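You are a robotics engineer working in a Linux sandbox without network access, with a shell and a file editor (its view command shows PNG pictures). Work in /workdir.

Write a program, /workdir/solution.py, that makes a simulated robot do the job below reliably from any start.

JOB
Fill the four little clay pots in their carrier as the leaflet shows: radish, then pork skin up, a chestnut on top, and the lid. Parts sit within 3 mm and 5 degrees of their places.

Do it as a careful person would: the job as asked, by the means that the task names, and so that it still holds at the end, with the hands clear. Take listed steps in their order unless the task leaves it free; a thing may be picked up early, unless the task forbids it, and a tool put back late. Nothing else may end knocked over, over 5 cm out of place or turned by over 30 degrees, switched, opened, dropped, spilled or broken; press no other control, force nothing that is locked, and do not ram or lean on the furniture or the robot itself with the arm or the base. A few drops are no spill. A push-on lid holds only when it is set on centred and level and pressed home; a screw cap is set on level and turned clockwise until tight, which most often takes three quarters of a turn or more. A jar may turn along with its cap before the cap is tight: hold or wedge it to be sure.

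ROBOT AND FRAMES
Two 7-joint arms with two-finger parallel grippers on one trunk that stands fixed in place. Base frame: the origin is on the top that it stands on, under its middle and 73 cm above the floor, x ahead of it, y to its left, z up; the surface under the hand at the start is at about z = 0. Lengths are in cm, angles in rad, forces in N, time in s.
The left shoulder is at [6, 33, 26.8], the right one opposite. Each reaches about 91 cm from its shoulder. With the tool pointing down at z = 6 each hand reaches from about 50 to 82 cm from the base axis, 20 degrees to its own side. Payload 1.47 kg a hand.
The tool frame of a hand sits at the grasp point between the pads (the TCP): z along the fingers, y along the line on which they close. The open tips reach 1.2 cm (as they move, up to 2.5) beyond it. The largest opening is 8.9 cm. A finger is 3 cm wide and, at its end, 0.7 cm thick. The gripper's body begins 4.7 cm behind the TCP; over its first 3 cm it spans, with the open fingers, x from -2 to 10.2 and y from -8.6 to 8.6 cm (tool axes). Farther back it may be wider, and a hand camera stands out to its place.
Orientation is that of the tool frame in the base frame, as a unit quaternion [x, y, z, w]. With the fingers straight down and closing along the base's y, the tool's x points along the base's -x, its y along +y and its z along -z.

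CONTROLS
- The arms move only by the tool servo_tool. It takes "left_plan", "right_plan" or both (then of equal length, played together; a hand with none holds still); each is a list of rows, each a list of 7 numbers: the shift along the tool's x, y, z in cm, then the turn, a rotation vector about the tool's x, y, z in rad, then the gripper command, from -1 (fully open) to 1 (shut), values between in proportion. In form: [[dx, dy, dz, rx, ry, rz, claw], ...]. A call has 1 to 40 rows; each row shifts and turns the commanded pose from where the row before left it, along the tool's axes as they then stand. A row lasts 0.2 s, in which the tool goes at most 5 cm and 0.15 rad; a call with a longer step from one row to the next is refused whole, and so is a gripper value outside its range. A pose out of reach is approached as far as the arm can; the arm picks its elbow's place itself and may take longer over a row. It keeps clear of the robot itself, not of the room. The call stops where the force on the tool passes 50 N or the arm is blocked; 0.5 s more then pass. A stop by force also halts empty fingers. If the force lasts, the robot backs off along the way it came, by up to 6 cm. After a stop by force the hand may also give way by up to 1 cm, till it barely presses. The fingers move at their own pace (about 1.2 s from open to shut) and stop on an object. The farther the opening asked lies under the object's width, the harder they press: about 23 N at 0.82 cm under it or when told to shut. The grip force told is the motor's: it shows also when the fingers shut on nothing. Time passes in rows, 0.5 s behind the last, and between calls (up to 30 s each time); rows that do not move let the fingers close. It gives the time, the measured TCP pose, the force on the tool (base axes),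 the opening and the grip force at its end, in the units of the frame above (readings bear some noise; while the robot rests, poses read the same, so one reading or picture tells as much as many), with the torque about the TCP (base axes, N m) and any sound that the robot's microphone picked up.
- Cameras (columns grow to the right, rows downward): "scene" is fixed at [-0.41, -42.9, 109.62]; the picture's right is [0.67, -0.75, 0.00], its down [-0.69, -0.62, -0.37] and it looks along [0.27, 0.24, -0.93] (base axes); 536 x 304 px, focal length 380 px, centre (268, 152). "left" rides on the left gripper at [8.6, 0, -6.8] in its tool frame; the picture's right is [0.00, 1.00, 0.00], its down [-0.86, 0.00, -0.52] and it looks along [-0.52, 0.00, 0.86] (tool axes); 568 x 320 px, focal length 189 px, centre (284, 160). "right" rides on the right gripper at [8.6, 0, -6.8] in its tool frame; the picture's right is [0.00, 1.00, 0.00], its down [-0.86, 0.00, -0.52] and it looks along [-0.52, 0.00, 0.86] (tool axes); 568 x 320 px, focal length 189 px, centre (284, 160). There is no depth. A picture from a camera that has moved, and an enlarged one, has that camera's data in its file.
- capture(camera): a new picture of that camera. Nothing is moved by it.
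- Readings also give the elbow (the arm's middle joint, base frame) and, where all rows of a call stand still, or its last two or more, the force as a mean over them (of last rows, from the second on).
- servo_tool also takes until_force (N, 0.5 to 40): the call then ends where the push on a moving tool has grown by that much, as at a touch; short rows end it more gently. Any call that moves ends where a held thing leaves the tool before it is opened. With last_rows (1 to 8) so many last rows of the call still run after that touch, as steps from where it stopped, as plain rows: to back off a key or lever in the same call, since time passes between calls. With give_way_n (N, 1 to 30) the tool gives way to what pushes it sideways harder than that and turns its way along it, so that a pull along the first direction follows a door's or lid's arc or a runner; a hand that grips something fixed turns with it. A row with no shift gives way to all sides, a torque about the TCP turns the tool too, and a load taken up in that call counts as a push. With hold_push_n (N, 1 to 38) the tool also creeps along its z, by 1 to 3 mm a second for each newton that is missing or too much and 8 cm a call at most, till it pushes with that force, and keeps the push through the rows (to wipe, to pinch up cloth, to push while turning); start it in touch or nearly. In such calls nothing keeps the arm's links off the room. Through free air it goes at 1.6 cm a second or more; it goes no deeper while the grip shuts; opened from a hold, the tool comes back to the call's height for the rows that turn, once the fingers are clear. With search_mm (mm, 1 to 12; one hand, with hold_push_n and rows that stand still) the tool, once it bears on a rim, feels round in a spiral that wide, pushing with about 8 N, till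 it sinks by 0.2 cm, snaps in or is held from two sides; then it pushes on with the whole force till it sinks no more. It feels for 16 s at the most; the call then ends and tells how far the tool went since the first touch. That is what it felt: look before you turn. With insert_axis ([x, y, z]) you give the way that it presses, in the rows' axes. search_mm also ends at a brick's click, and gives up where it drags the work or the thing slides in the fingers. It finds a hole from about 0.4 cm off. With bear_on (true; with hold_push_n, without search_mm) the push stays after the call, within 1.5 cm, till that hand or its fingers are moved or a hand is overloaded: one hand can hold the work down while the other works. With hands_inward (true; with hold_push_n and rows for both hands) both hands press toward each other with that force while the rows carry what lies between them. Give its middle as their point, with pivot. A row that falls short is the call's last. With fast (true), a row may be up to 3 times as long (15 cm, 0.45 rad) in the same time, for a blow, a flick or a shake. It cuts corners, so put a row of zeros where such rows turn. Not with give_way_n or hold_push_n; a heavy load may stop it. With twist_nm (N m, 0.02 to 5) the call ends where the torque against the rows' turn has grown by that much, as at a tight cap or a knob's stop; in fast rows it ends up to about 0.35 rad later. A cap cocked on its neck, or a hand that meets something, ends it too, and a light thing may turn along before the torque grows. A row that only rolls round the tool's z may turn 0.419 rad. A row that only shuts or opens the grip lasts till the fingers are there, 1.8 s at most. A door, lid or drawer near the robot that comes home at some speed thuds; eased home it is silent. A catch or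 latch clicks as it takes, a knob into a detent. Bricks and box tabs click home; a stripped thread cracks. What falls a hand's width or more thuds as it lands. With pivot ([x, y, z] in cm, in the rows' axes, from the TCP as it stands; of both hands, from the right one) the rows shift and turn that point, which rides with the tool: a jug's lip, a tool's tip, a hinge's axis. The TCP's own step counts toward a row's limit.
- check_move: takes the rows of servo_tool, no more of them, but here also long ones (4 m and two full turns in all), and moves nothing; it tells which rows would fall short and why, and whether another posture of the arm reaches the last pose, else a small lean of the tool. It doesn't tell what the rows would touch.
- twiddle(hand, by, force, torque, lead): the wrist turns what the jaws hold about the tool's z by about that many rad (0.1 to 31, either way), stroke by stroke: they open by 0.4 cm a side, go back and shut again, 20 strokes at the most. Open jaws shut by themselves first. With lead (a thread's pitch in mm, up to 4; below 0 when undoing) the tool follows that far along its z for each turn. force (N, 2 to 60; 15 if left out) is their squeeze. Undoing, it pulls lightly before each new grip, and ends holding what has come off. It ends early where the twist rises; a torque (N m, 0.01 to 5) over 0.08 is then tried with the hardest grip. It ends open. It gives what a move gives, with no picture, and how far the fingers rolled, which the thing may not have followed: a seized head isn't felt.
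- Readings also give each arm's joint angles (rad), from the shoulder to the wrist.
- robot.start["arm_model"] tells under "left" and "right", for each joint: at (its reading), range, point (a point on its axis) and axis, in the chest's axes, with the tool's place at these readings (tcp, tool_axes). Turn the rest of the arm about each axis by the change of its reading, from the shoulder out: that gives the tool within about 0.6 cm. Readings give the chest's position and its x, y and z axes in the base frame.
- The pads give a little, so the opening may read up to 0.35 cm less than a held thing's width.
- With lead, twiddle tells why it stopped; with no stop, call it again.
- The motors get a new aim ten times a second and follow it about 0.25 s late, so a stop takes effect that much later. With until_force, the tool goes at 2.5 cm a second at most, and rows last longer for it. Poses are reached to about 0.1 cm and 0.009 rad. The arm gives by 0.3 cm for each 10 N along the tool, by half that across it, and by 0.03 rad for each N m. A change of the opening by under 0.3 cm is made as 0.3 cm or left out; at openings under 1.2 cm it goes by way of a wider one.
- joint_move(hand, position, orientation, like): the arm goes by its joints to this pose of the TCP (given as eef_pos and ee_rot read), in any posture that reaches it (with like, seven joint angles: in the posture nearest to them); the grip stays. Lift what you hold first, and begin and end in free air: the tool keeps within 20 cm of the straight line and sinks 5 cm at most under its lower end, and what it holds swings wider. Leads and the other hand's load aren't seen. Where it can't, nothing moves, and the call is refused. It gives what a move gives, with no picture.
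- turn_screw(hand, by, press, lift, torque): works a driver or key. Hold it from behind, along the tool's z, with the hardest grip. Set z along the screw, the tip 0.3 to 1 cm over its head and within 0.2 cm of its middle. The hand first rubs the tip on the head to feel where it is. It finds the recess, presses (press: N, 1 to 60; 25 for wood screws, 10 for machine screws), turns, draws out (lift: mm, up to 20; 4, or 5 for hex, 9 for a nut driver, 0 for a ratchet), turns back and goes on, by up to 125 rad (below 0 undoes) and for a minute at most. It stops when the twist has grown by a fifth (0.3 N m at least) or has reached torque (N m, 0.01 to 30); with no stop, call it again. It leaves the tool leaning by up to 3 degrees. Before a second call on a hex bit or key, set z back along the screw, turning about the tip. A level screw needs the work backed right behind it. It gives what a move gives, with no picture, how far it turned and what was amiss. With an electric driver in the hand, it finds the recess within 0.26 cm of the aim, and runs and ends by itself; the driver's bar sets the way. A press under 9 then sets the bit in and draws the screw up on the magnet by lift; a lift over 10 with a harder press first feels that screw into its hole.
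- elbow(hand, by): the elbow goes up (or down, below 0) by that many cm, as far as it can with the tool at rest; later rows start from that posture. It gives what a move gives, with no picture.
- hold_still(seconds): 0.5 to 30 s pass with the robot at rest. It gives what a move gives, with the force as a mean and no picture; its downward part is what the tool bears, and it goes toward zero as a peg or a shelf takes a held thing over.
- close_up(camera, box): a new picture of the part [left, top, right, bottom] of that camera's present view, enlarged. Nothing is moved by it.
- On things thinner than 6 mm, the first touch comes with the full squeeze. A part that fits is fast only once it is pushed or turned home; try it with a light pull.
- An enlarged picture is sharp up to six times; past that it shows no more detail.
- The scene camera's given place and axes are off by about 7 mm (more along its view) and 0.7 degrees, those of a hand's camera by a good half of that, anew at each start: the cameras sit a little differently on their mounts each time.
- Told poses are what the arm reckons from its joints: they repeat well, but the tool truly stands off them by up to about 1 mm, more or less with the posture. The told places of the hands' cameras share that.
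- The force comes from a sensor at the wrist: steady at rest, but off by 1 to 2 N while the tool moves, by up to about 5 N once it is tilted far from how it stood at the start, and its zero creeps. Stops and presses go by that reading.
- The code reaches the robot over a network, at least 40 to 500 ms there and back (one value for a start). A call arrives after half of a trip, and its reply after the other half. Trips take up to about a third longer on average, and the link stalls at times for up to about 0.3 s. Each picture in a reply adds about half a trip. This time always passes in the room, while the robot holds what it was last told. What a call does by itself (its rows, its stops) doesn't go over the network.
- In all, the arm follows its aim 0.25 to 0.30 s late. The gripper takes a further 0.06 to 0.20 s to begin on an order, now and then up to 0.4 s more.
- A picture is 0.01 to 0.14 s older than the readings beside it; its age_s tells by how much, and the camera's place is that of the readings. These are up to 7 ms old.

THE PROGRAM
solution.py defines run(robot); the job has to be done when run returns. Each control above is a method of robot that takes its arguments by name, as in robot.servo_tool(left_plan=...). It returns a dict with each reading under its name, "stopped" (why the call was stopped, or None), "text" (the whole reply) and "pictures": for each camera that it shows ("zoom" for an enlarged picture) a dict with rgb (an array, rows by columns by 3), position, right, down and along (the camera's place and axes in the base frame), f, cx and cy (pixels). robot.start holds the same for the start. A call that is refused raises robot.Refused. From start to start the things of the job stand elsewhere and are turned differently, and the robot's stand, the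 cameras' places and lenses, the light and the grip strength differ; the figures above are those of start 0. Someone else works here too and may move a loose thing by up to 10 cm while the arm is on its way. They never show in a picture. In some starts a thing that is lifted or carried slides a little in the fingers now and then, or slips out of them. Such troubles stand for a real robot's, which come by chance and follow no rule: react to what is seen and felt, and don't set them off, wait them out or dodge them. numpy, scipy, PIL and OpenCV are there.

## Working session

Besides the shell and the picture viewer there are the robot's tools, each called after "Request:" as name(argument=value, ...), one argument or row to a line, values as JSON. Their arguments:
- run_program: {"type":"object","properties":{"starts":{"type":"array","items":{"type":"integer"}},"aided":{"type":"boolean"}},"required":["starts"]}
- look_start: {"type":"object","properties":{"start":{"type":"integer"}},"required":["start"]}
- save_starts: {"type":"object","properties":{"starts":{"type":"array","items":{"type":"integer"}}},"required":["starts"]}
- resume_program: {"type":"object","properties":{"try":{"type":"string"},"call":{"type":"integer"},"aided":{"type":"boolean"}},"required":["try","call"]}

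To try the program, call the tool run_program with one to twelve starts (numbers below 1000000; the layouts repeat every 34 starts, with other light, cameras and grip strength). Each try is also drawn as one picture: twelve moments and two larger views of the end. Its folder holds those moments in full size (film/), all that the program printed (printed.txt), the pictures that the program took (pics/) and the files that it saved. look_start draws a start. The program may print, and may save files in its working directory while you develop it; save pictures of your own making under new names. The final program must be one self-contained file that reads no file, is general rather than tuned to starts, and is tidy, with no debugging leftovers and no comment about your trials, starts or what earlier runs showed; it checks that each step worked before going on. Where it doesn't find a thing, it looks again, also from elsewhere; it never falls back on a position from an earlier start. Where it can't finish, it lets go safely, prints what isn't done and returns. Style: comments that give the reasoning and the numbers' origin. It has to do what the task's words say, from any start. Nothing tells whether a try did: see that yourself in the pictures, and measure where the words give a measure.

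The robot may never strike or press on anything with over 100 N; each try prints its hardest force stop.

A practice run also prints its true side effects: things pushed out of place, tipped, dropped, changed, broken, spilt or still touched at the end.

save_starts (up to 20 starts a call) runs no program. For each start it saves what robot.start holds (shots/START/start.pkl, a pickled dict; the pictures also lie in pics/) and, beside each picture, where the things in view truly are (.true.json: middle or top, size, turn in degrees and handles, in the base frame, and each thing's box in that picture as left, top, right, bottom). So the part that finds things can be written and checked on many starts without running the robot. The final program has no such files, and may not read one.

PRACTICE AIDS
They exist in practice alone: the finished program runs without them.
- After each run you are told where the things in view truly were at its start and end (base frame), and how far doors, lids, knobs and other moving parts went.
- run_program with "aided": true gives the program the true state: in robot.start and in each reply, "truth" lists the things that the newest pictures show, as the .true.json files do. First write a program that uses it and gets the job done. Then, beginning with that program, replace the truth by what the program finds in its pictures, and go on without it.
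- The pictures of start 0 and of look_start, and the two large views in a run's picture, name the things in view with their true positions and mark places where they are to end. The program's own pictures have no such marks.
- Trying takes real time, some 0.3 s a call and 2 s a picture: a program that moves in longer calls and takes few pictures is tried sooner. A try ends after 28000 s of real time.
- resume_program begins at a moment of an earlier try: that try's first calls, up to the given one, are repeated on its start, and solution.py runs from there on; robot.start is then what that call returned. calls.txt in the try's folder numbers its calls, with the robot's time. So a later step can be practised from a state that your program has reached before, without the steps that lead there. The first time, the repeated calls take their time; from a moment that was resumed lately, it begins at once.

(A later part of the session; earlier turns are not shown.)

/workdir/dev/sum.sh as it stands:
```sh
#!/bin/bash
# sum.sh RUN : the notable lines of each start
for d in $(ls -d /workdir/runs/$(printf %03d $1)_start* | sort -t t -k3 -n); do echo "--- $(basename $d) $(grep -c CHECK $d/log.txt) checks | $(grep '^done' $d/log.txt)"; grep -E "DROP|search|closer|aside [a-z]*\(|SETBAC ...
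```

Request:
run_program(
  starts=[35,40,41,42,44,45,47,48],
)

```text
start 35: the program ran to its end; ended at 980 s after 677 calls; force stops 0; side effects: none; picture: runs/048_start35/film.png
truly, at the start (base frame, cm): bamboo carrier middle [28.2, -9.5, 1.0], turned -93.0 degrees; little clay pot middle [25.3, 8.7, 3.1], turned -9.0 degrees; radish round middle [48.0, 23.3, 1.3], turned -90.0 degrees; braised pork square middle [47.2, -11.0, 1.8], turned -85.0 degrees; glazed chestnut middle [23.9, -53.5, 1.4], turned -91.0 degrees; little clay lid middle [20.6, -27.7, 1.9], turned -87.0 degrees; little clay pot middle [24.6, 23.6, 3.1], turned -164.0 degrees; radish round middle [48.0, 16.1, 1.3], turned -90.0 degrees; braised pork square middle [47.3, -17.6, 1.8], turned -95.0 degrees; glazed chestnut middle [29.8, -53.7, 1.4], turned -41.0 degrees; little clay lid middle [25.2, -40.0, 1.9], turned -11.0 degrees; little clay pot middle [37.2, 9.3, 3.1], turned -1.0 degrees; radish round middle [48.0, 8.9, 1.3], turned -90.0 degrees; braised pork square middle [47.4, -24.2, 1.8], turned -87.0 degrees; glazed chestnut middle [35.8, -53.7, 1.4], turned 9.0 degrees; little clay lid middle [36.9, -27.0, 1.9], turned -87.0 degrees
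truly, at the end (base frame, cm): bamboo carrier middle [28.2, -9.5, 1.0], turned -93.0 degrees; little clay pot middle [33.3, -15.1, 4.1], turned 87.0 degrees; radish round middle [33.9, -4.6, 2.4], turned -134.0 degrees; braised pork square middle [23.4, -4.1, 4.4], turned -3.0 degrees; little clay lid middle [33.8, -4.7, 8.5], turned -68.0 degrees; little clay pot middle [33.8, -4.6, 4.1], turned -93.0 degrees; radish round middle [23.4, -4.1, 2.4], turned -135.0 degrees; little clay lid middle [33.2, -15.1, 8.5], turned 42.0 degrees; little clay pot middle [22.8, -14.5, 4.1], turned -94.0 degrees; radish round middle [33.2, -15.1, 2.4], turned -120.0 degrees; little clay lid middle [23.4, -4.0, 8.5], turned -29.0 degrees; little clay pot middle [23.4, -4.0, 4.1], turned -93.0 degrees; radish round middle [22.9, -14.4, 2.4], turned -124.0 degrees; little clay lid middle [22.9, -14.5, 8.5], turned -21.0 degrees
done [5, 5, 5, 5] time 980.0 | real 1382 s

start 40: the program ran to its end; ended at 985 s after 675 calls; force stops 0; side effects: none; picture: runs/048_start40/film.png
truly, at the start (base frame, cm): bamboo carrier middle [32.3, -20.0, 1.0], turned -90.0 degrees; little clay pot middle [22.7, -0.1, 3.1], turned -33.0 degrees; radish round middle [48.0, 13.3, 1.3], turned -90.0 degrees; braised pork square middle [49.3, -19.6, 1.8], turned -86.0 degrees; glazed chestnut middle [33.0, -60.4, 1.4], turned -107.0 degrees; little clay lid middle [20.6, -36.9, 1.9], turned -103.0 degrees; little clay pot middle [22.6, 15.5, 3.1], turned 137.0 degrees; radish round middle [48.0, 6.1, 1.3], turned -90.0 degrees; braised pork square middle [49.3, -26.2, 1.8], turned -96.0 degrees; glazed chestnut middle [38.7, -62.2, 1.4], turned -57.0 degrees; little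 clay lid middle [8.7, -48.8, 1.9], turned -25.0 degrees; little clay pot middle [36.1, 0.0, 3.1], turned -8.0 degrees; radish round middle [48.0, -1.1, 1.3], turned -90.0 degrees; braised pork square middle [49.3, -32.8, 1.8], turned -88.0 degrees; glazed chestnut middle [44.4, -63.9, 1.4], turned -7.0 degrees; little clay lid middle [32.1, -37.5, 1.9], turned -75.0 degrees
truly, at the end (base frame, cm): bamboo carrier middle [32.3, -20.0, 1.0], turned -90.0 degrees; little clay pot middle [37.4, -25.2, 4.1], turned -90.0 degrees; radish round middle [37.4, -14.8, 2.4], turned -123.0 degrees; braised pork square middle [27.2, -25.3, 4.4], turned -90.0 degrees; little clay lid middle [27.0, -14.8, 8.5], turned -58.0 degrees; little clay pot middle [27.1, -25.3, 4.1], turned 90.0 degrees; radish round middle [26.9, -14.8, 2.4], turned -124.0 degrees; braised pork square middle [27.0, -14.8, 4.4], turned -90.0 degrees; little clay lid middle [37.4, -25.3, 8.5], turned 66.0 degrees; little clay pot middle [37.4, -14.9, 4.1], turned -90.0 degrees; radish round middle [37.3, -25.1, 2.4], turned -115.0 degrees; braised pork square middle [37.5, -14.7, 4.4], turned -90.0 degrees; little clay lid middle [37.4, -14.8, 8.5], turned -38.0 degrees; little clay pot middle [27.0, -14.8, 4.1], turned -90.0 degrees; little clay lid middle [27.1, -25.2, 8.5], turned -37.0 degrees
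done [5, 5, 5, 5] time 985.0 | real 1442 s

start 41: the program ran to its end; ended at 1493 s after 813 calls; force stops 0; side effects: none; picture: runs/048_start41/film.png
truly, at the start (base frame, cm): bamboo carrier middle [27.6, 11.2, 1.0], turned -93.0 degrees; little clay pot middle [21.7, 29.1, 3.1], turned -9.0 degrees; radish round middle [48.0, 43.3, 1.3], turned -90.0 degrees; braised pork square middle [47.9, 7.9, 1.8], turned -84.0 degrees; glazed chestnut middle [25.3, -34.5, 1.4], turned -85.0 degrees; little clay lid middle [24.2, -7.6, 1.9], turned -102.0 degrees; little clay pot middle [24.3, 41.3, 3.1], turned 16.0 degrees; radish round middle [48.0, 36.1, 1.3], turned -90.0 degrees; braised pork square middle [48.2, 1.3, 1.8], turned -94.0 degrees; glazed chestnut middle [31.2, -34.1, 1.4], turned -35.0 degrees; little clay lid middle [37.6, -21.3, 1.9], turned -81.0 degrees; little clay pot middle [37.7, 31.7, 3.1], turned 5.0 degrees; radish round middle [48.0, 28.9, 1.3], turned -90.0 degrees; braised pork square middle [48.4, -5.3, 1.8], turned -86.0 degrees; glazed chestnut middle [37.1, -33.5, 1.4], turned 15.0 degrees; little clay lid middle [37.4, -8.0, 1.9], turned -77.0 degrees
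truly, at the end (base frame, cm): bamboo carrier middle [27.6, 11.2, 1.0], turned -93.0 degrees; little clay pot middle [32.6, 5.8, 4.1], turned -93.0 degrees; radish round middle [33.2, 16.1, 2.4], turned -133.0 degrees; braised pork square middle [22.8, 16.6, 4.4], turned -3.0 degrees; little clay lid middle [22.7, 16.6, 8.5], turned -83.0 degrees; little clay pot middle [33.1, 16.2, 4.1], turned -92.0 degrees; radish round middle [32.5, 5.7, 2.4], turned -146.0 degrees; braised pork square middle [22.2, 6.1, 4.4], turned -92.0 degrees; little clay lid middle [33.1, 16.2, 8.5], turned -41.0 degrees; little clay pot middle [22.1, 6.2, 4.1], turned -92.0 degrees; radish round middle [22.8, 16.6, 2.4], turned -132.0 degrees; little clay lid middle [32.6, 5.9, 8.5], turned -59.0 degrees; little clay pot middle [22.8, 16.6, 4.1], turned -93.0 degrees; little clay lid middle [22.1, 6.2, 8.5], turned 2.0 degrees
done [5, 5, 5, 5] time 1492.7 | real 2036 s

start 42: the program ran to its end; ended at 1240 s after 812 calls; force stops 0; side effects: none; picture: runs/048_start42/film.png
truly, at the start (base frame, cm): bamboo carrier middle [31.8, -18.7, 1.0], turned -89.0 degrees; little clay pot middle [24.4, 1.1, 3.1], turned -15.0 degrees; radish round middle [48.0, 13.3, 1.3], turned -90.0 degrees; braised pork square middle [49.3, -19.6, 1.8], turned -86.0 degrees; glazed chestnut middle [23.9, -65.4, 1.4], turned -78.0 degrees; little clay lid middle [20.5, -45.2, 1.9], turned 37.0 degrees; little clay pot middle [14.9, 15.1, 3.1], turned -146.0 degrees; radish round middle [48.0, 6.1, 1.3], turned -90.0 degrees; braised pork square middle [49.3, -26.2, 1.8], turned -96.0 degrees; glazed chestnut middle [29.7, -64.3, 1.4], turned -28.0 degrees; little clay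 lid middle [36.5, -49.0, 1.9], turned -67.0 degrees; little clay pot middle [37.0, -0.8, 3.1], turned -11.0 degrees; radish round middle [48.0, -1.1, 1.3], turned -90.0 degrees; braised pork square middle [49.3, -32.8, 1.8], turned -88.0 degrees; glazed chestnut middle [35.5, -63.0, 1.4], turned 22.0 degrees; little clay lid middle [38.1, -35.2, 1.9], turned -92.0 degrees
truly, at the end (base frame, cm): bamboo carrier middle [31.8, -18.7, 1.0], turned -89.0 degrees; little clay pot middle [37.1, -23.8, 4.1], turned -88.0 degrees; radish round middle [36.7, -13.3, 2.4], turned -121.0 degrees; braised pork square middle [26.4, -13.7, 4.4], turned -89.0 degrees; little clay lid middle [36.8, -13.4, 8.5], turned 106.0 degrees; little clay pot middle [26.4, -13.6, 4.1], turned -89.0 degrees; radish round middle [26.4, -13.7, 2.4], turned -124.0 degrees; little clay lid middle [26.7, -24.1, 8.5], turned -16.0 degrees; little clay pot middle [26.7, -24.1, 4.1], turned -88.0 degrees; radish round middle [37.1, -23.9, 2.4], turned -110.0 degrees; little clay lid middle [26.4, -13.7, 8.5], turned -44.0 degrees; little clay pot middle [36.9, -13.4, 4.1], turned 91.0 degrees; radish round middle [26.8, -24.0, 2.4], turned -116.0 degrees; little clay lid middle [37.2, -23.7, 8.5], turned -9.0 degrees
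done [5, 5, 5, 5] time 1239.8 | real 1800 s

start 44: the program ran to its end; ended at 1069 s after 714 calls; force stops 0; side effects: none; picture: runs/048_start44/film.png
truly, at the start (base frame, cm): bamboo carrier middle [29.6, -18.9, 1.0], turned -88.0 degrees; little clay pot middle [21.9, -1.1, 3.1], turned -7.0 degrees; radish round middle [48.0, 13.3, 1.3], turned -90.0 degrees; braised pork square middle [49.3, -19.6, 1.8], turned -86.0 degrees; glazed chestnut middle [30.4, -61.9, 1.4], turned -95.0 degrees; little clay lid middle [20.6, -38.7, 1.9], turned -73.0 degrees; little clay pot middle [19.0, 15.8, 3.1], turned -76.0 degrees; radish round middle [48.0, 6.1, 1.3], turned -90.0 degrees; braised pork square middle [49.3, -26.2, 1.8], turned -96.0 degrees; glazed chestnut middle [36.4, -62.5, 1.4], turned -45.0 degrees; little clay lid middle [4.8, -47.6, 1.9], turned -91.0 degrees; little clay pot middle [37.1, -1.7, 3.1], turned -4.0 degrees; radish round middle [48.0, -1.1, 1.3], turned -90.0 degrees; braised pork square middle [49.3, -32.8, 1.8], turned -88.0 degrees; glazed chestnut middle [42.3, -63.0, 1.4], turned 5.0 degrees; little clay lid middle [35.5, -47.5, 1.9], turned -161.0 degrees
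truly, at the end (base frame, cm): bamboo carrier middle [29.6, -18.9, 1.0], turned -88.0 degrees; little clay pot middle [35.0, -23.9, 4.1], turned -88.0 degrees; radish round middle [34.6, -13.6, 2.4], turned -122.0 degrees; braised pork square middle [24.3, -13.8, 4.4], turned -88.0 degrees; little clay lid middle [34.6, -13.6, 8.5], turned -28.0 degrees; little clay pot middle [34.6, -13.6, 4.1], turned -88.0 degrees; radish round middle [24.2, -13.9, 2.4], turned -132.0 degrees; braised pork square middle [24.5, -24.2, 4.4], turned -88.0 degrees; little clay lid middle [35.0, -23.8, 8.5], turned 30.0 degrees; little clay pot middle [24.5, -24.3, 4.1], turned -88.0 degrees; braised pork square middle [34.7, -13.6, 4.4], turned -87.0 degrees; little clay lid middle [24.3, -13.9, 8.5], turned -89.0 degrees; little clay pot middle [24.2, -13.9, 4.1], turned -88.0 degrees; braised pork square middle [35.0, -23.9, 4.4], turned -88.0 degrees; little clay lid middle [24.5, -24.3, 8.5], turned 146.0 degrees
done [5, 5, 5, 5] time 1068.7 | real 1513 s

start 45: the program ran to its end; ended at 1107 s after 824 calls; force stops 0; side effects: none; picture: runs/048_start45/film.png
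truly, at the start (base frame, cm): bamboo carrier middle [29.6, -10.2, 1.0], turned -84.0 degrees; little clay pot middle [25.9, 9.2, 3.1], turned 3.0 degrees; radish round middle [47.9, 23.9, 1.3], turned -90.0 degrees; braised pork square middle [48.5, -10.1, 1.8], turned -87.0 degrees; glazed chestnut middle [22.4, -54.1, 1.4], turned -86.0 degrees; little clay lid middle [23.0, -27.6, 1.9], turned -87.0 degrees; little clay pot middle [11.9, 18.1, 3.1], turned -130.0 degrees; radish round middle [47.9, 16.7, 1.3], turned -90.0 degrees; braised pork square middle [48.3, -16.7, 1.8], turned -97.0 degrees; glazed chestnut middle [28.4, -53.8, 1.4], turned -36.0 degrees; little clay lid middle [23.8, -43.0, 1.9], turned -82.0 degrees; little clay pot middle [37.3, 8.5, 3.1], turned 4.0 degrees; radish round middle [47.9, 9.5, 1.3], turned -90.0 degrees; braised pork square middle [48.2, -23.3, 1.8], turned -89.0 degrees; glazed chestnut middle [34.3, -53.3, 1.4], turned 14.0 degrees; little clay lid middle [36.4, -28.9, 1.9], turned -109.0 degrees
truly, at the end (base frame, cm): bamboo carrier middle [29.6, -10.2, 1.0], turned -84.0 degrees; little clay pot middle [35.4, -14.8, 4.1], turned 97.0 degrees; radish round middle [34.2, -4.5, 2.4], turned -135.0 degrees; braised pork square middle [23.8, -5.5, 4.4], turned -83.0 degrees; little clay lid middle [34.2, -4.4, 8.5], turned -65.0 degrees; little clay pot middle [34.2, -4.4, 4.1], turned -83.0 degrees; radish round middle [35.5, -14.9, 2.4], turned -129.0 degrees; braised pork square middle [25.2, -15.9, 4.4], turned -84.0 degrees; little clay lid middle [35.5, -14.8, 8.5], turned -22.0 degrees; little clay pot middle [25.1, -16.0, 4.1], turned -83.0 degrees; radish round middle [23.9, -5.6, 2.4], turned -128.0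 degrees; braised pork square middle [34.2, -4.3, 4.4], turned -84.0 degrees; little clay lid middle [23.7, -5.6, 8.5], turned -60.0 degrees; little clay pot middle [23.8, -5.6, 4.1], turned -84.0 degrees; radish round middle [25.1, -15.9, 2.4], turned -121.0 degrees; braised pork square middle [35.5, -14.8, 4.4], turned -83.0 degrees
done [5, 5, 5, 5] time 1107.3 | real 1614 s

start 47: the program ran to its end; ended at 1367 s after 743 calls; force stops 0; side effects: none; picture: runs/048_start47/film.png
truly, at the start (base frame, cm): bamboo carrier middle [32.3, -10.0, 1.0], turned -90.0 degrees; little clay pot middle [24.2, 7.8, 3.1], turned 8.0 degrees; radish round middle [48.0, 23.3, 1.3], turned -90.0 degrees; braised pork square middle [49.3, -9.6, 1.8], turned -86.0 degrees; glazed chestnut middle [30.5, -56.4, 1.4], turned -71.0 degrees; little clay lid middle [27.8, -27.8, 1.9], turned -91.0 degrees; little clay pot middle [10.8, 11.2, 3.1], turned 169.0 degrees; radish round middle [48.0, 16.1, 1.3], turned -90.0 degrees; braised pork square middle [49.3, -16.2, 1.8], turned -96.0 degrees; glazed chestnut middle [36.1, -54.6, 1.4], turned -21.0 degrees; little clay lid middle [31.7, -38.5, 1.9], turned -93.0 degrees; little clay pot middle [36.0, 7.2, 3.1], turned 0.0 degrees; radish round middle [48.0, 8.9, 1.3], turned -90.0 degrees; braised pork square middle [49.3, -22.8, 1.8], turned -88.0 degrees; glazed chestnut middle [41.7, -52.5, 1.4], turned 29.0 degrees; little clay lid middle [38.3, -28.7, 1.9], turned -90.0 degrees
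truly, at the end (base frame, cm): bamboo carrier middle [32.3, -10.0, 1.0], turned -90.0 degrees; little clay pot middle [37.6, -15.2, 4.1], turned 90.0 degrees; radish round middle [37.5, -4.7, 2.4], turned -129.0 degrees; braised pork square middle [27.2, -15.2, 4.4], turned -90.0 degrees; little clay lid middle [37.5, -4.8, 8.5], turned -63.0 degrees; little clay pot middle [37.5, -4.8, 4.1], turned -90.0 degrees; radish round middle [27.1, -4.8, 2.4], turned -131.0 degrees; braised pork square middle [27.1, -4.8, 4.4], turned -90.0 degrees; little clay lid middle [37.5, -15.3, 8.5], turned -52.0 degrees; little clay pot middle [27.1, -15.3, 4.1], turned -90.0 degrees; radish round middle [37.6, -15.2, 2.4], turned -119.0 degrees; little clay lid middle [27.1, -4.8, 8.5], turned -44.0 degrees; little clay pot middle [27.1, -4.8, 4.1], turned 90.0 degrees; radish round middle [27.2, -15.2, 2.4], turned -119.0 degrees; little clay lid middle [27.2, -15.3, 8.5], turned -110.0 degrees
done [5, 5, 5, 5] time 1366.5 | real 1846 s

start 48: the program ran to its end; ended at 1061 s after 759 calls; force stops 0; side effects: none; picture: runs/048_start48/film.png
truly, at the start (base frame, cm): bamboo carrier middle [31.2, -19.9, 1.0], turned -89.0 degrees; little clay pot middle [22.8, -0.9, 3.1], turned -15.0 degrees; radish round middle [48.0, 13.3, 1.3], turned -90.0 degrees; braised pork square middle [48.8, -21.2, 1.8], turned -86.0 degrees; glazed chestnut middle [19.5, -64.5, 1.4], turned -81.0 degrees; little clay lid middle [26.3, -39.9, 1.9], turned -81.0 degrees; radish round middle [48.0, 6.1, 1.3], turned -90.0 degrees; braised pork square middle [48.7, -27.8, 1.8], turned -96.0 degrees; glazed chestnut middle [25.4, -63.7, 1.4], turned -31.0 degrees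; little clay lid middle [11.8, -47.4, 1.9], turned -141.0 degrees; little clay pot middle [36.0, -1.6, 3.1], turned 13.0 degrees; radish round middle [48.0, -1.1, 1.3], turned -90.0 degrees; braised pork square middle [48.7, -34.4, 1.8], turned -88.0 degrees; glazed chestnut middle [31.3, -62.6, 1.4], turned 19.0 degrees; little clay lid middle [38.1, -38.5, 1.9], turned -94.0 degrees; little clay pot middle [36.2, 12.1, 3.1], turned 2.0 degrees
truly, at the end (base frame, cm): bamboo carrier middle [31.2, -19.9, 1.0], turned -89.0 degrees; little clay pot middle [36.4, -25.1, 4.1], turned -89.0 degrees; radish round middle [36.2, -14.7, 2.4], turned -120.0 degrees; braised pork square middle [26.0, -14.7, 4.4], turned -90.0 degrees; little clay lid middle [36.3, -14.7, 8.5], turned -31.0 degrees; little clay pot middle [36.2, -14.7, 4.1], turned 91.0 degrees; radish round middle [25.9, -14.8, 2.4], turned -129.0 degrees; braised pork square middle [26.1, -25.1, 4.4], turned -89.0 degrees; little clay lid middle [36.5, -25.1, 8.5], turned -53.0 degrees; little clay pot middle [26.1, -25.1, 4.1], turned 90.0 degrees; radish round middle [36.4, -25.1, 2.4], turned -114.0 degrees; little clay pot middle [25.9, -14.8, 4.1], turned -90.0 degrees; little clay lid middle [26.1, -25.1, 8.5], turned -39.0 degrees
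done [5, 5, 5, 5] time 1061.4 | real 1545 s
```

```bash
cd /workdir/dev; ./sum.sh 48 14 | cut -c1-110; grep -c ALIGN ../runs/048*/log.txt | cut -d: -f2 | tr '\n' ' '; grep -h "STOP" ../runs/048*/log.txt | sed 's/[-0-9.]\+//g' | sort | uniq -c | sort -rn | head -5 | cut -c1-170
```

```text
--- 048_start35 0 checks | done [5, 5, 5, 5] time 980.0
SETBACK 538 Trying again: the lid does not lie as it seemed to
search lid(37.00,-32.88,0.00|-93 t0 s0.77) lid(37.02,-32.60,0.05|-20 t0 s0.79) 492
closer lid(37.02,-32.61,0.05|-19 t0 s0.80) 740
--- 048_start40 1 checks | done [5, 5, 5, 5] time 985.0
slip at [35.9 -0.1  5.8] 1.09 1.2 stopped in row 5 (left hand): the held thing left the tool; the commanded po
SETBACK 98 Trying again: the pot slipped out of the fingers
search pot(35.50,0.31,0.00|-90 t0 s0.73) pot(35.99,-0.11,0.11|172 t0 s0.76) 713
closer pot(36.00,-0.12,0.11|172 t0 s0.76) 1088
--- 048_start41 2 checks | done [5, 5, 5, 5] time 1492.7
placed radish(22.01,6.54,1.60|-91 t0 s1.00) shift 0.20 yaw 0.0 CORRECT
placed radish(32.79,16.36,1.60|-93 t0 s1.00) shift 0.22 yaw 0.0 CORRECT
slip at [32.  -6.5  6.3] 0.0 22.8 stopped in row 11 (right hand): the held thing left the tool; the commanded 
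SETBACK 635 Trying again: the lid slipped out of the fingers
search lid(29.00,-7.01,0.00|-93 t0 s0.76) lid(28.76,-7.14,0.08|22 t0 s0.71) 489
closer lid(28.76,-7.12,0.09|-24 t0 s0.70) 736
slip at [39.  -6.7  3.7] 0.0 21.3 stopped in row 7 (right hand): the held thing left the tool; the commanded p
SETBACK 702 Trying again: the lid slipped out of the fingers
search lid(38.50,-7.51,0.00|-93 t0 s0.82) lid(38.23,-7.55,0.10|-160 t0 s0.74) 489
closer lid(38.23,-7.56,0.10|102 t0 s0.69) 736
--- 048_start42 1 checks | done [5, 5, 5, 5] time 1239.8
slip at [ 42.2 -18.7   9.7] 4.0 0.1 stopped in row 14 (left hand): the held thing left the tool; the commanded
SETBACK 205 Trying again: the radish slipped out of the fingers
search radish(46.50,-16.14,0.00|-89 t0 s0.74) radish(46.26,-16.25,1.17|-149 t2 s0.93) 211
closer radish(46.26,-16.25,1.18|-175 t1 s0.91) 319
SETBACK 443 Trying again: the fingers did not get hold of the pork
placed chestnut(37.19,-23.67,5.70|-84 t0 s0.95) shift 0.11 yaw 4.5 CORRECT
placed chestnut(37.14,-23.78,5.70|-85 t0 s0.95) shift 0.05 yaw 3.1 CORRECT
placed lid(37.10,-13.49,7.02|-88 t5 s0.80) shift 0.27 yaw 0.0 CORRECT
slip at [ 50.  -46.7   3.6] 0.0 21.9 stopped in row 11 (right hand): the held thing left the tool; the command
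SETBACK 755 Trying again: the lid slipped out of the fingers
search lid(53.50,-50.14,0.00|-89 t0 s0.86) lid(53.47,-50.30,0.08|-5 t1 s0.80) 489
closer lid(53.46,-50.32,0.09|89 t1 s0.76) 736
--- 048_start44 1 checks | done [5, 5, 5, 5] time 1068.7
slip at [34.2 -4.1  6. ] 4.0 0.1 stopped in row 13 (left hand): the held thing left the tool; the commanded po
SETBACK 244 Trying again: the radish slipped out of the fingers
search radish(40.00,-1.16,0.00|-88 t0 s0.78) radish(40.05,-1.44,0.13|-108 t2 s0.92) 216
closer radish(40.05,-1.44,0.12|-128 t2 s0.92) 324
--- 048_start45 0 checks | done [5, 5, 5, 5] time 1107.3
placed radish(23.51,-5.47,1.60|-84 t0 s1.00) shift 0.23 yaw 0.0 CORRECT
placed radish(23.73,-5.68,1.60|-83 t0 s1.00) shift 0.19 yaw 0.0 CORRECT
placed radish(35.07,-14.50,1.60|-81 t0 s1.00) shift 0.25 yaw 0.0 CORRECT
slip at [39.5 11.3  3.4] 4.0 0.1 stopped in row 13 (left hand): the held thing left the tool; the commanded po
SETBACK 348 Trying again: the radish slipped out of the fingers
search radish(42.00,16.62,0.00|-84 t0 s0.70) radish(42.15,16.74,0.66|-121 t18 s0.89) 216
closer radish(42.15,16.74,0.66|14 t18 s0.86) 324
aside radish(42.15,16.74,0.66|14 t18 s0.86) pitch 0.35 [40.         15.89153501  0.        ]
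slip at [41.6 16.7  4. ] 4.0 0.1 stopped in row 6 (left hand): the held thing left the tool; the commanded pos
SETBACK 382 Trying again: the radish slipped out of the fingers
search radish(41.50,16.62,0.00|-84 t0 s0.86) radish(41.69,16.72,0.10|-156 t1 s0.88) 216
closer radish(41.68,16.72,0.10|-116 t1 s0.86) 324
placed radish(33.95,-4.17,1.60|-82 t0 s1.00) shift 0.22 yaw 0.0 CORRECT
placed chestnut(35.26,-14.62,5.70|-83 t0 s0.95) shift 0.18 yaw 0.5 CORRECT
--- 048_start47 1 checks | done [5, 5, 5, 5] time 1366.5
SETBACK 434 Trying again: the pork met something on its way down
SETBACK 460 Trying again: the pork does not lie as it seemed to
search pork(49.50,-29.47,0.48|-90 t0 s0.99) pork(49.36,-29.50,0.55|180 t4 s0.74) 216
closer pork(49.38,-29.48,0.51|179 t4 s0.76) 324
--- 048_start48 1 checks | done [5, 5, 5, 5] time 1061.4
placed radish(25.73,-25.11,1.60|-90 t0 s1.00) shift 0.21 yaw 0.0 CORRECT
placed radish(36.53,-25.02,1.60|-92 t0 s1.00) shift 0.19 yaw 0.0 CORRECT
placed radish(25.66,-14.76,1.60|-91 t0 s1.00) shift 0.19 yaw 0.0 CORRECT
placed chestnut(36.34,-14.47,5.70|-89 t0 s0.96) shift 0.23 yaw 0.5 CORRECT
placed chestnut(36.42,-24.81,5.70|-92 t0 s0.95) shift 0.23 yaw 2.3 CORRECT
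1 1 6 2 4 5 2 5      41    STOP  stopped in row  (right hand): the force on the tool changed by as much as was asked; the commanded pose now lies on the row's line, as far along as  [, ,
     37    STOP  stopped in row  (left hand): the force on the tool changed by as much as was asked; the commanded pose now lies on the row's line, as far along as t [, ,
      5    STOP  stopped in row  (left hand): the held thing left the tool; the commanded pose is now the measured one [, , ] [, , ]
      5    STOP  stopped in row  (left hand): the force on the tool changed by as much as was asked; the commanded pose now lies on the row's line, as far along as th [, 
      3    STOP  stopped in row  (right hand): the held thing left the tool; the commanded pose is now the measured one [, , ] [, , ]
```

View /workdir/runs/048_start41/film.png

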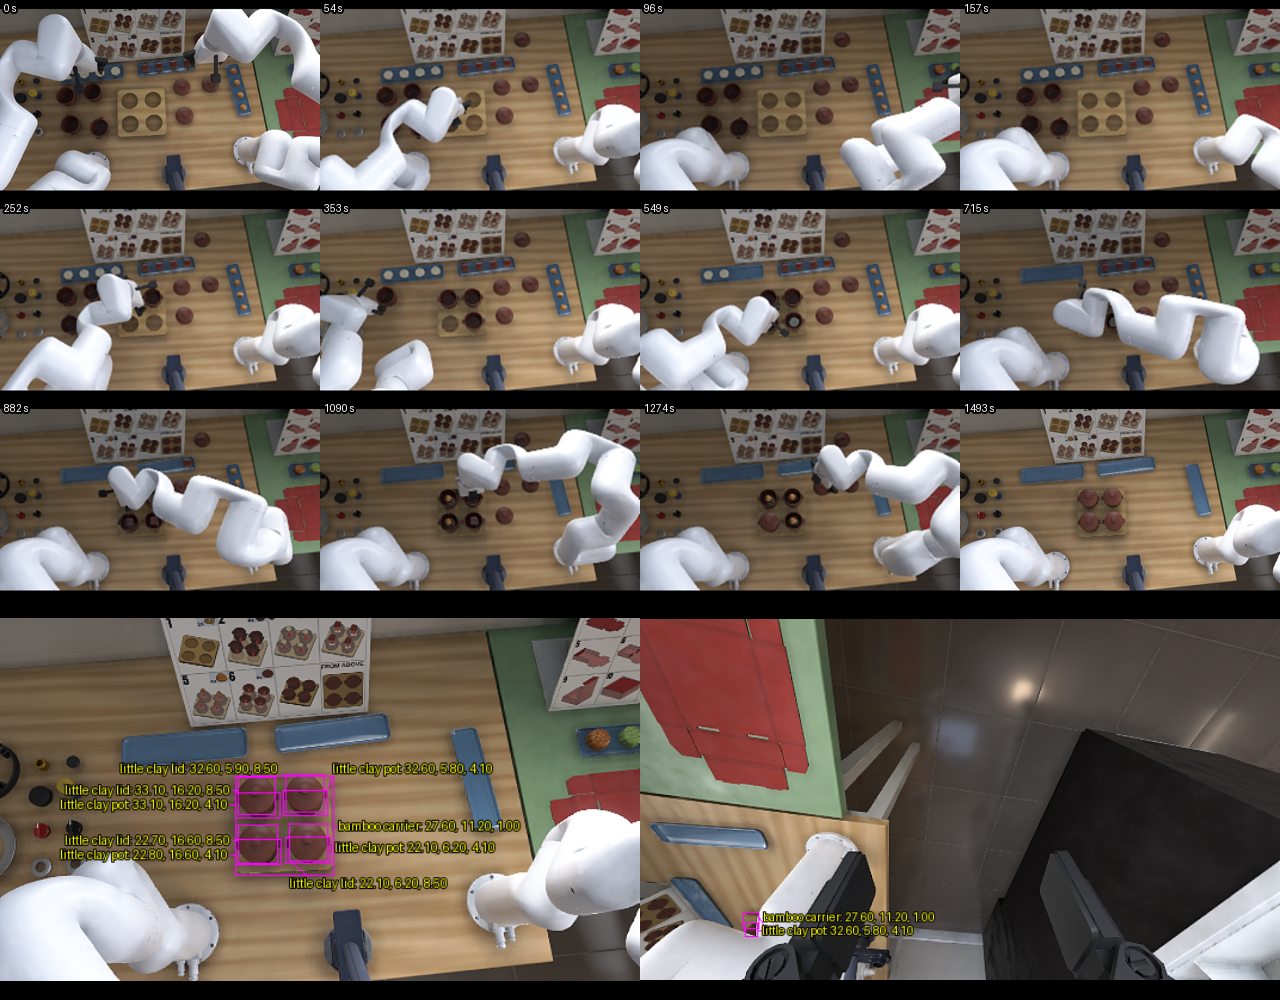

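```bash
cd /workdir/dev; grep -B7 -A9 "SETBACK 443" ../runs/048_start42/log.txt | cut -c1-170; echo; grep -B10 -A22 "SETBACK 434" ../runs/048_start47/log.txt | cut -c1-190; grep -h "^gripped" ../runs/048*/log.txt | awk '$2!="pot"&&$2!="lid"{k=$2; n[k]++; s[k]+=$4; if($4>m[k])m[k]=$4; if($4>7)c[k]++} END {for(k in n) print k,n[k],s[k]/n[k],m[k],c[k]}'
```

```text
potoff 3 0.03 -0.6
placed pork(26.66,-23.97,3.10|-88 t0 s0.84) shift 0.07 yaw 0.9 
== pork 425 633.5
stays 0.73
examine pork(49.50,-32.64,0.48|-89 t0 s0.99) pork(49.38,-32.83,0.50|-87 t0 s0.81)
   skin 0.19 match 0.99 floor 0.02
gripped pork 2.51 0.0 at [ 49.43 -32.81   3.86]
SETBACK 443 Trying again: the fingers did not get hold of the pork
== pork 443 658.7
stays 0.64
examine pork(49.50,-27.14,0.48|-89 t0 s0.96) pork(49.78,-27.29,0.54|-86 t0 s0.83)
   skin 0.11 match 0.95 floor 0.06
gripped pork 3.32 5.3 at [ 49.78 -27.34   3.85]
held pork [ 0.   -0.   -0.04] score 0.77
stays 0.77
   STOP 462 stopped in row 23 (right hand): the force on the tool changed by as much as was asked; the commanded pose now lies on the row's line, as far along as  [0.0, -
touch True [ 0.04 -0.02  0.36]

placed pork(37.51,-4.79,3.10|-89 t0 s0.83) shift 0.07 yaw 1.2 
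== pork 415 760.9
stays 0.69
examine pork(49.00,-29.47,0.48|-90 t0 s0.89) pork(49.35,-29.37,0.49|-92 t0 s0.82)
   skin 0.17 match 0.96 floor 0.01
gripped pork 3.33 3.4 at [ 49.36 -29.37   3.95]
held pork [ 0.04 -0.   -0.06] score 0.73
stays 0.70
   STOP 433 stopped in row 20 (right hand): the force on the tool changed by as much as was asked; the commanded pose now lies on the row's line, as far along as  [-0.5, -0.1, 0.1] [-0.2, 0.
touch True [-0.02  0.05  1.22]
SETBACK 434 Trying again: the pork met something on its way down
   STOP 437 stopped in row 11 (right hand): the force on the tool changed by as much as was asked; the commanded pose now lies on the row's line, as far along as  [-0.4, 0.1, 0.2] [0.3, 0.7,
stays 0.71
carrier anew carrier(32.29,-9.99,-0.07|-90 t0 s0.73) moved 0.01
== pork 448 821.1
stays 0.67
pot pot(37.57,-15.19,1.07|-90 t0 s0.87) pot(37.59,-15.20,1.09|-90 t0 s0.89)
potoff 2 0.09 0.1
examine pork(49.39,-29.27,1.66|-92 t0 s0.82) pork(49.32,-29.50,1.41|-91 t0 s0.54)
   skin -0.03 match 0.72 floor 0.93
SETBACK 460 Trying again: the pork does not lie as it seemed to
search pork(49.50,-29.47,0.48|-90 t0 s0.99) pork(49.36,-29.50,0.55|180 t4 s0.74) 216
closer pork(49.38,-29.48,0.51|179 t4 s0.76) 324
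== pork 481 879.9
stays 0.63
examine pork(49.50,-29.47,0.48|-90 t0 s1.00) pork(49.36,-29.35,0.55|-91 t0 s0.82)
   skin 0.13 match 0.96 floor 0.07
gripped pork 3.33 2.9 at [ 49.36 -29.28   3.96]
held pork [-0.36 -0.    0.23] score 0.78
stays 0.80
touch False [-0.04 -0.01  0.08]
pot pot(37.59,-15.20,1.09|-90 t0 s0.87) pot(37.51,-15.22,1.07|-90 t0 s0.94)
raw pork(37.48,-15.19,3.15|-89 t0 s0.89)
pork 34 4.57353 7.0 
radish 36 4.60278 15.4 2
chestnut 37 5.58108 14.8 6
```

```bash
cd /workdir; ls; cat dev/build.sh; wc -l dev/src/*.py
```

```text
dev
pics
runs
shots
solution.py
start0
#!/bin/bash
# usage: build.sh [final|dev] [extra]
cd /workdir/dev
cat src/*.py > sol.py
if [ "$1" = final ]; then grep -v '# DBG$' sol.py > ../solution.py; else cat sol.py $2 debug.py > ../solution.py; fi
python3 -c "import ast;ast.parse(open('../solution.py').read())"
   241 dev/src/a_shapes.py
   498 dev/src/b_vision.py
   462 dev/src/c_motion.py
   985 dev/src/d_job.py
  2186 total
```

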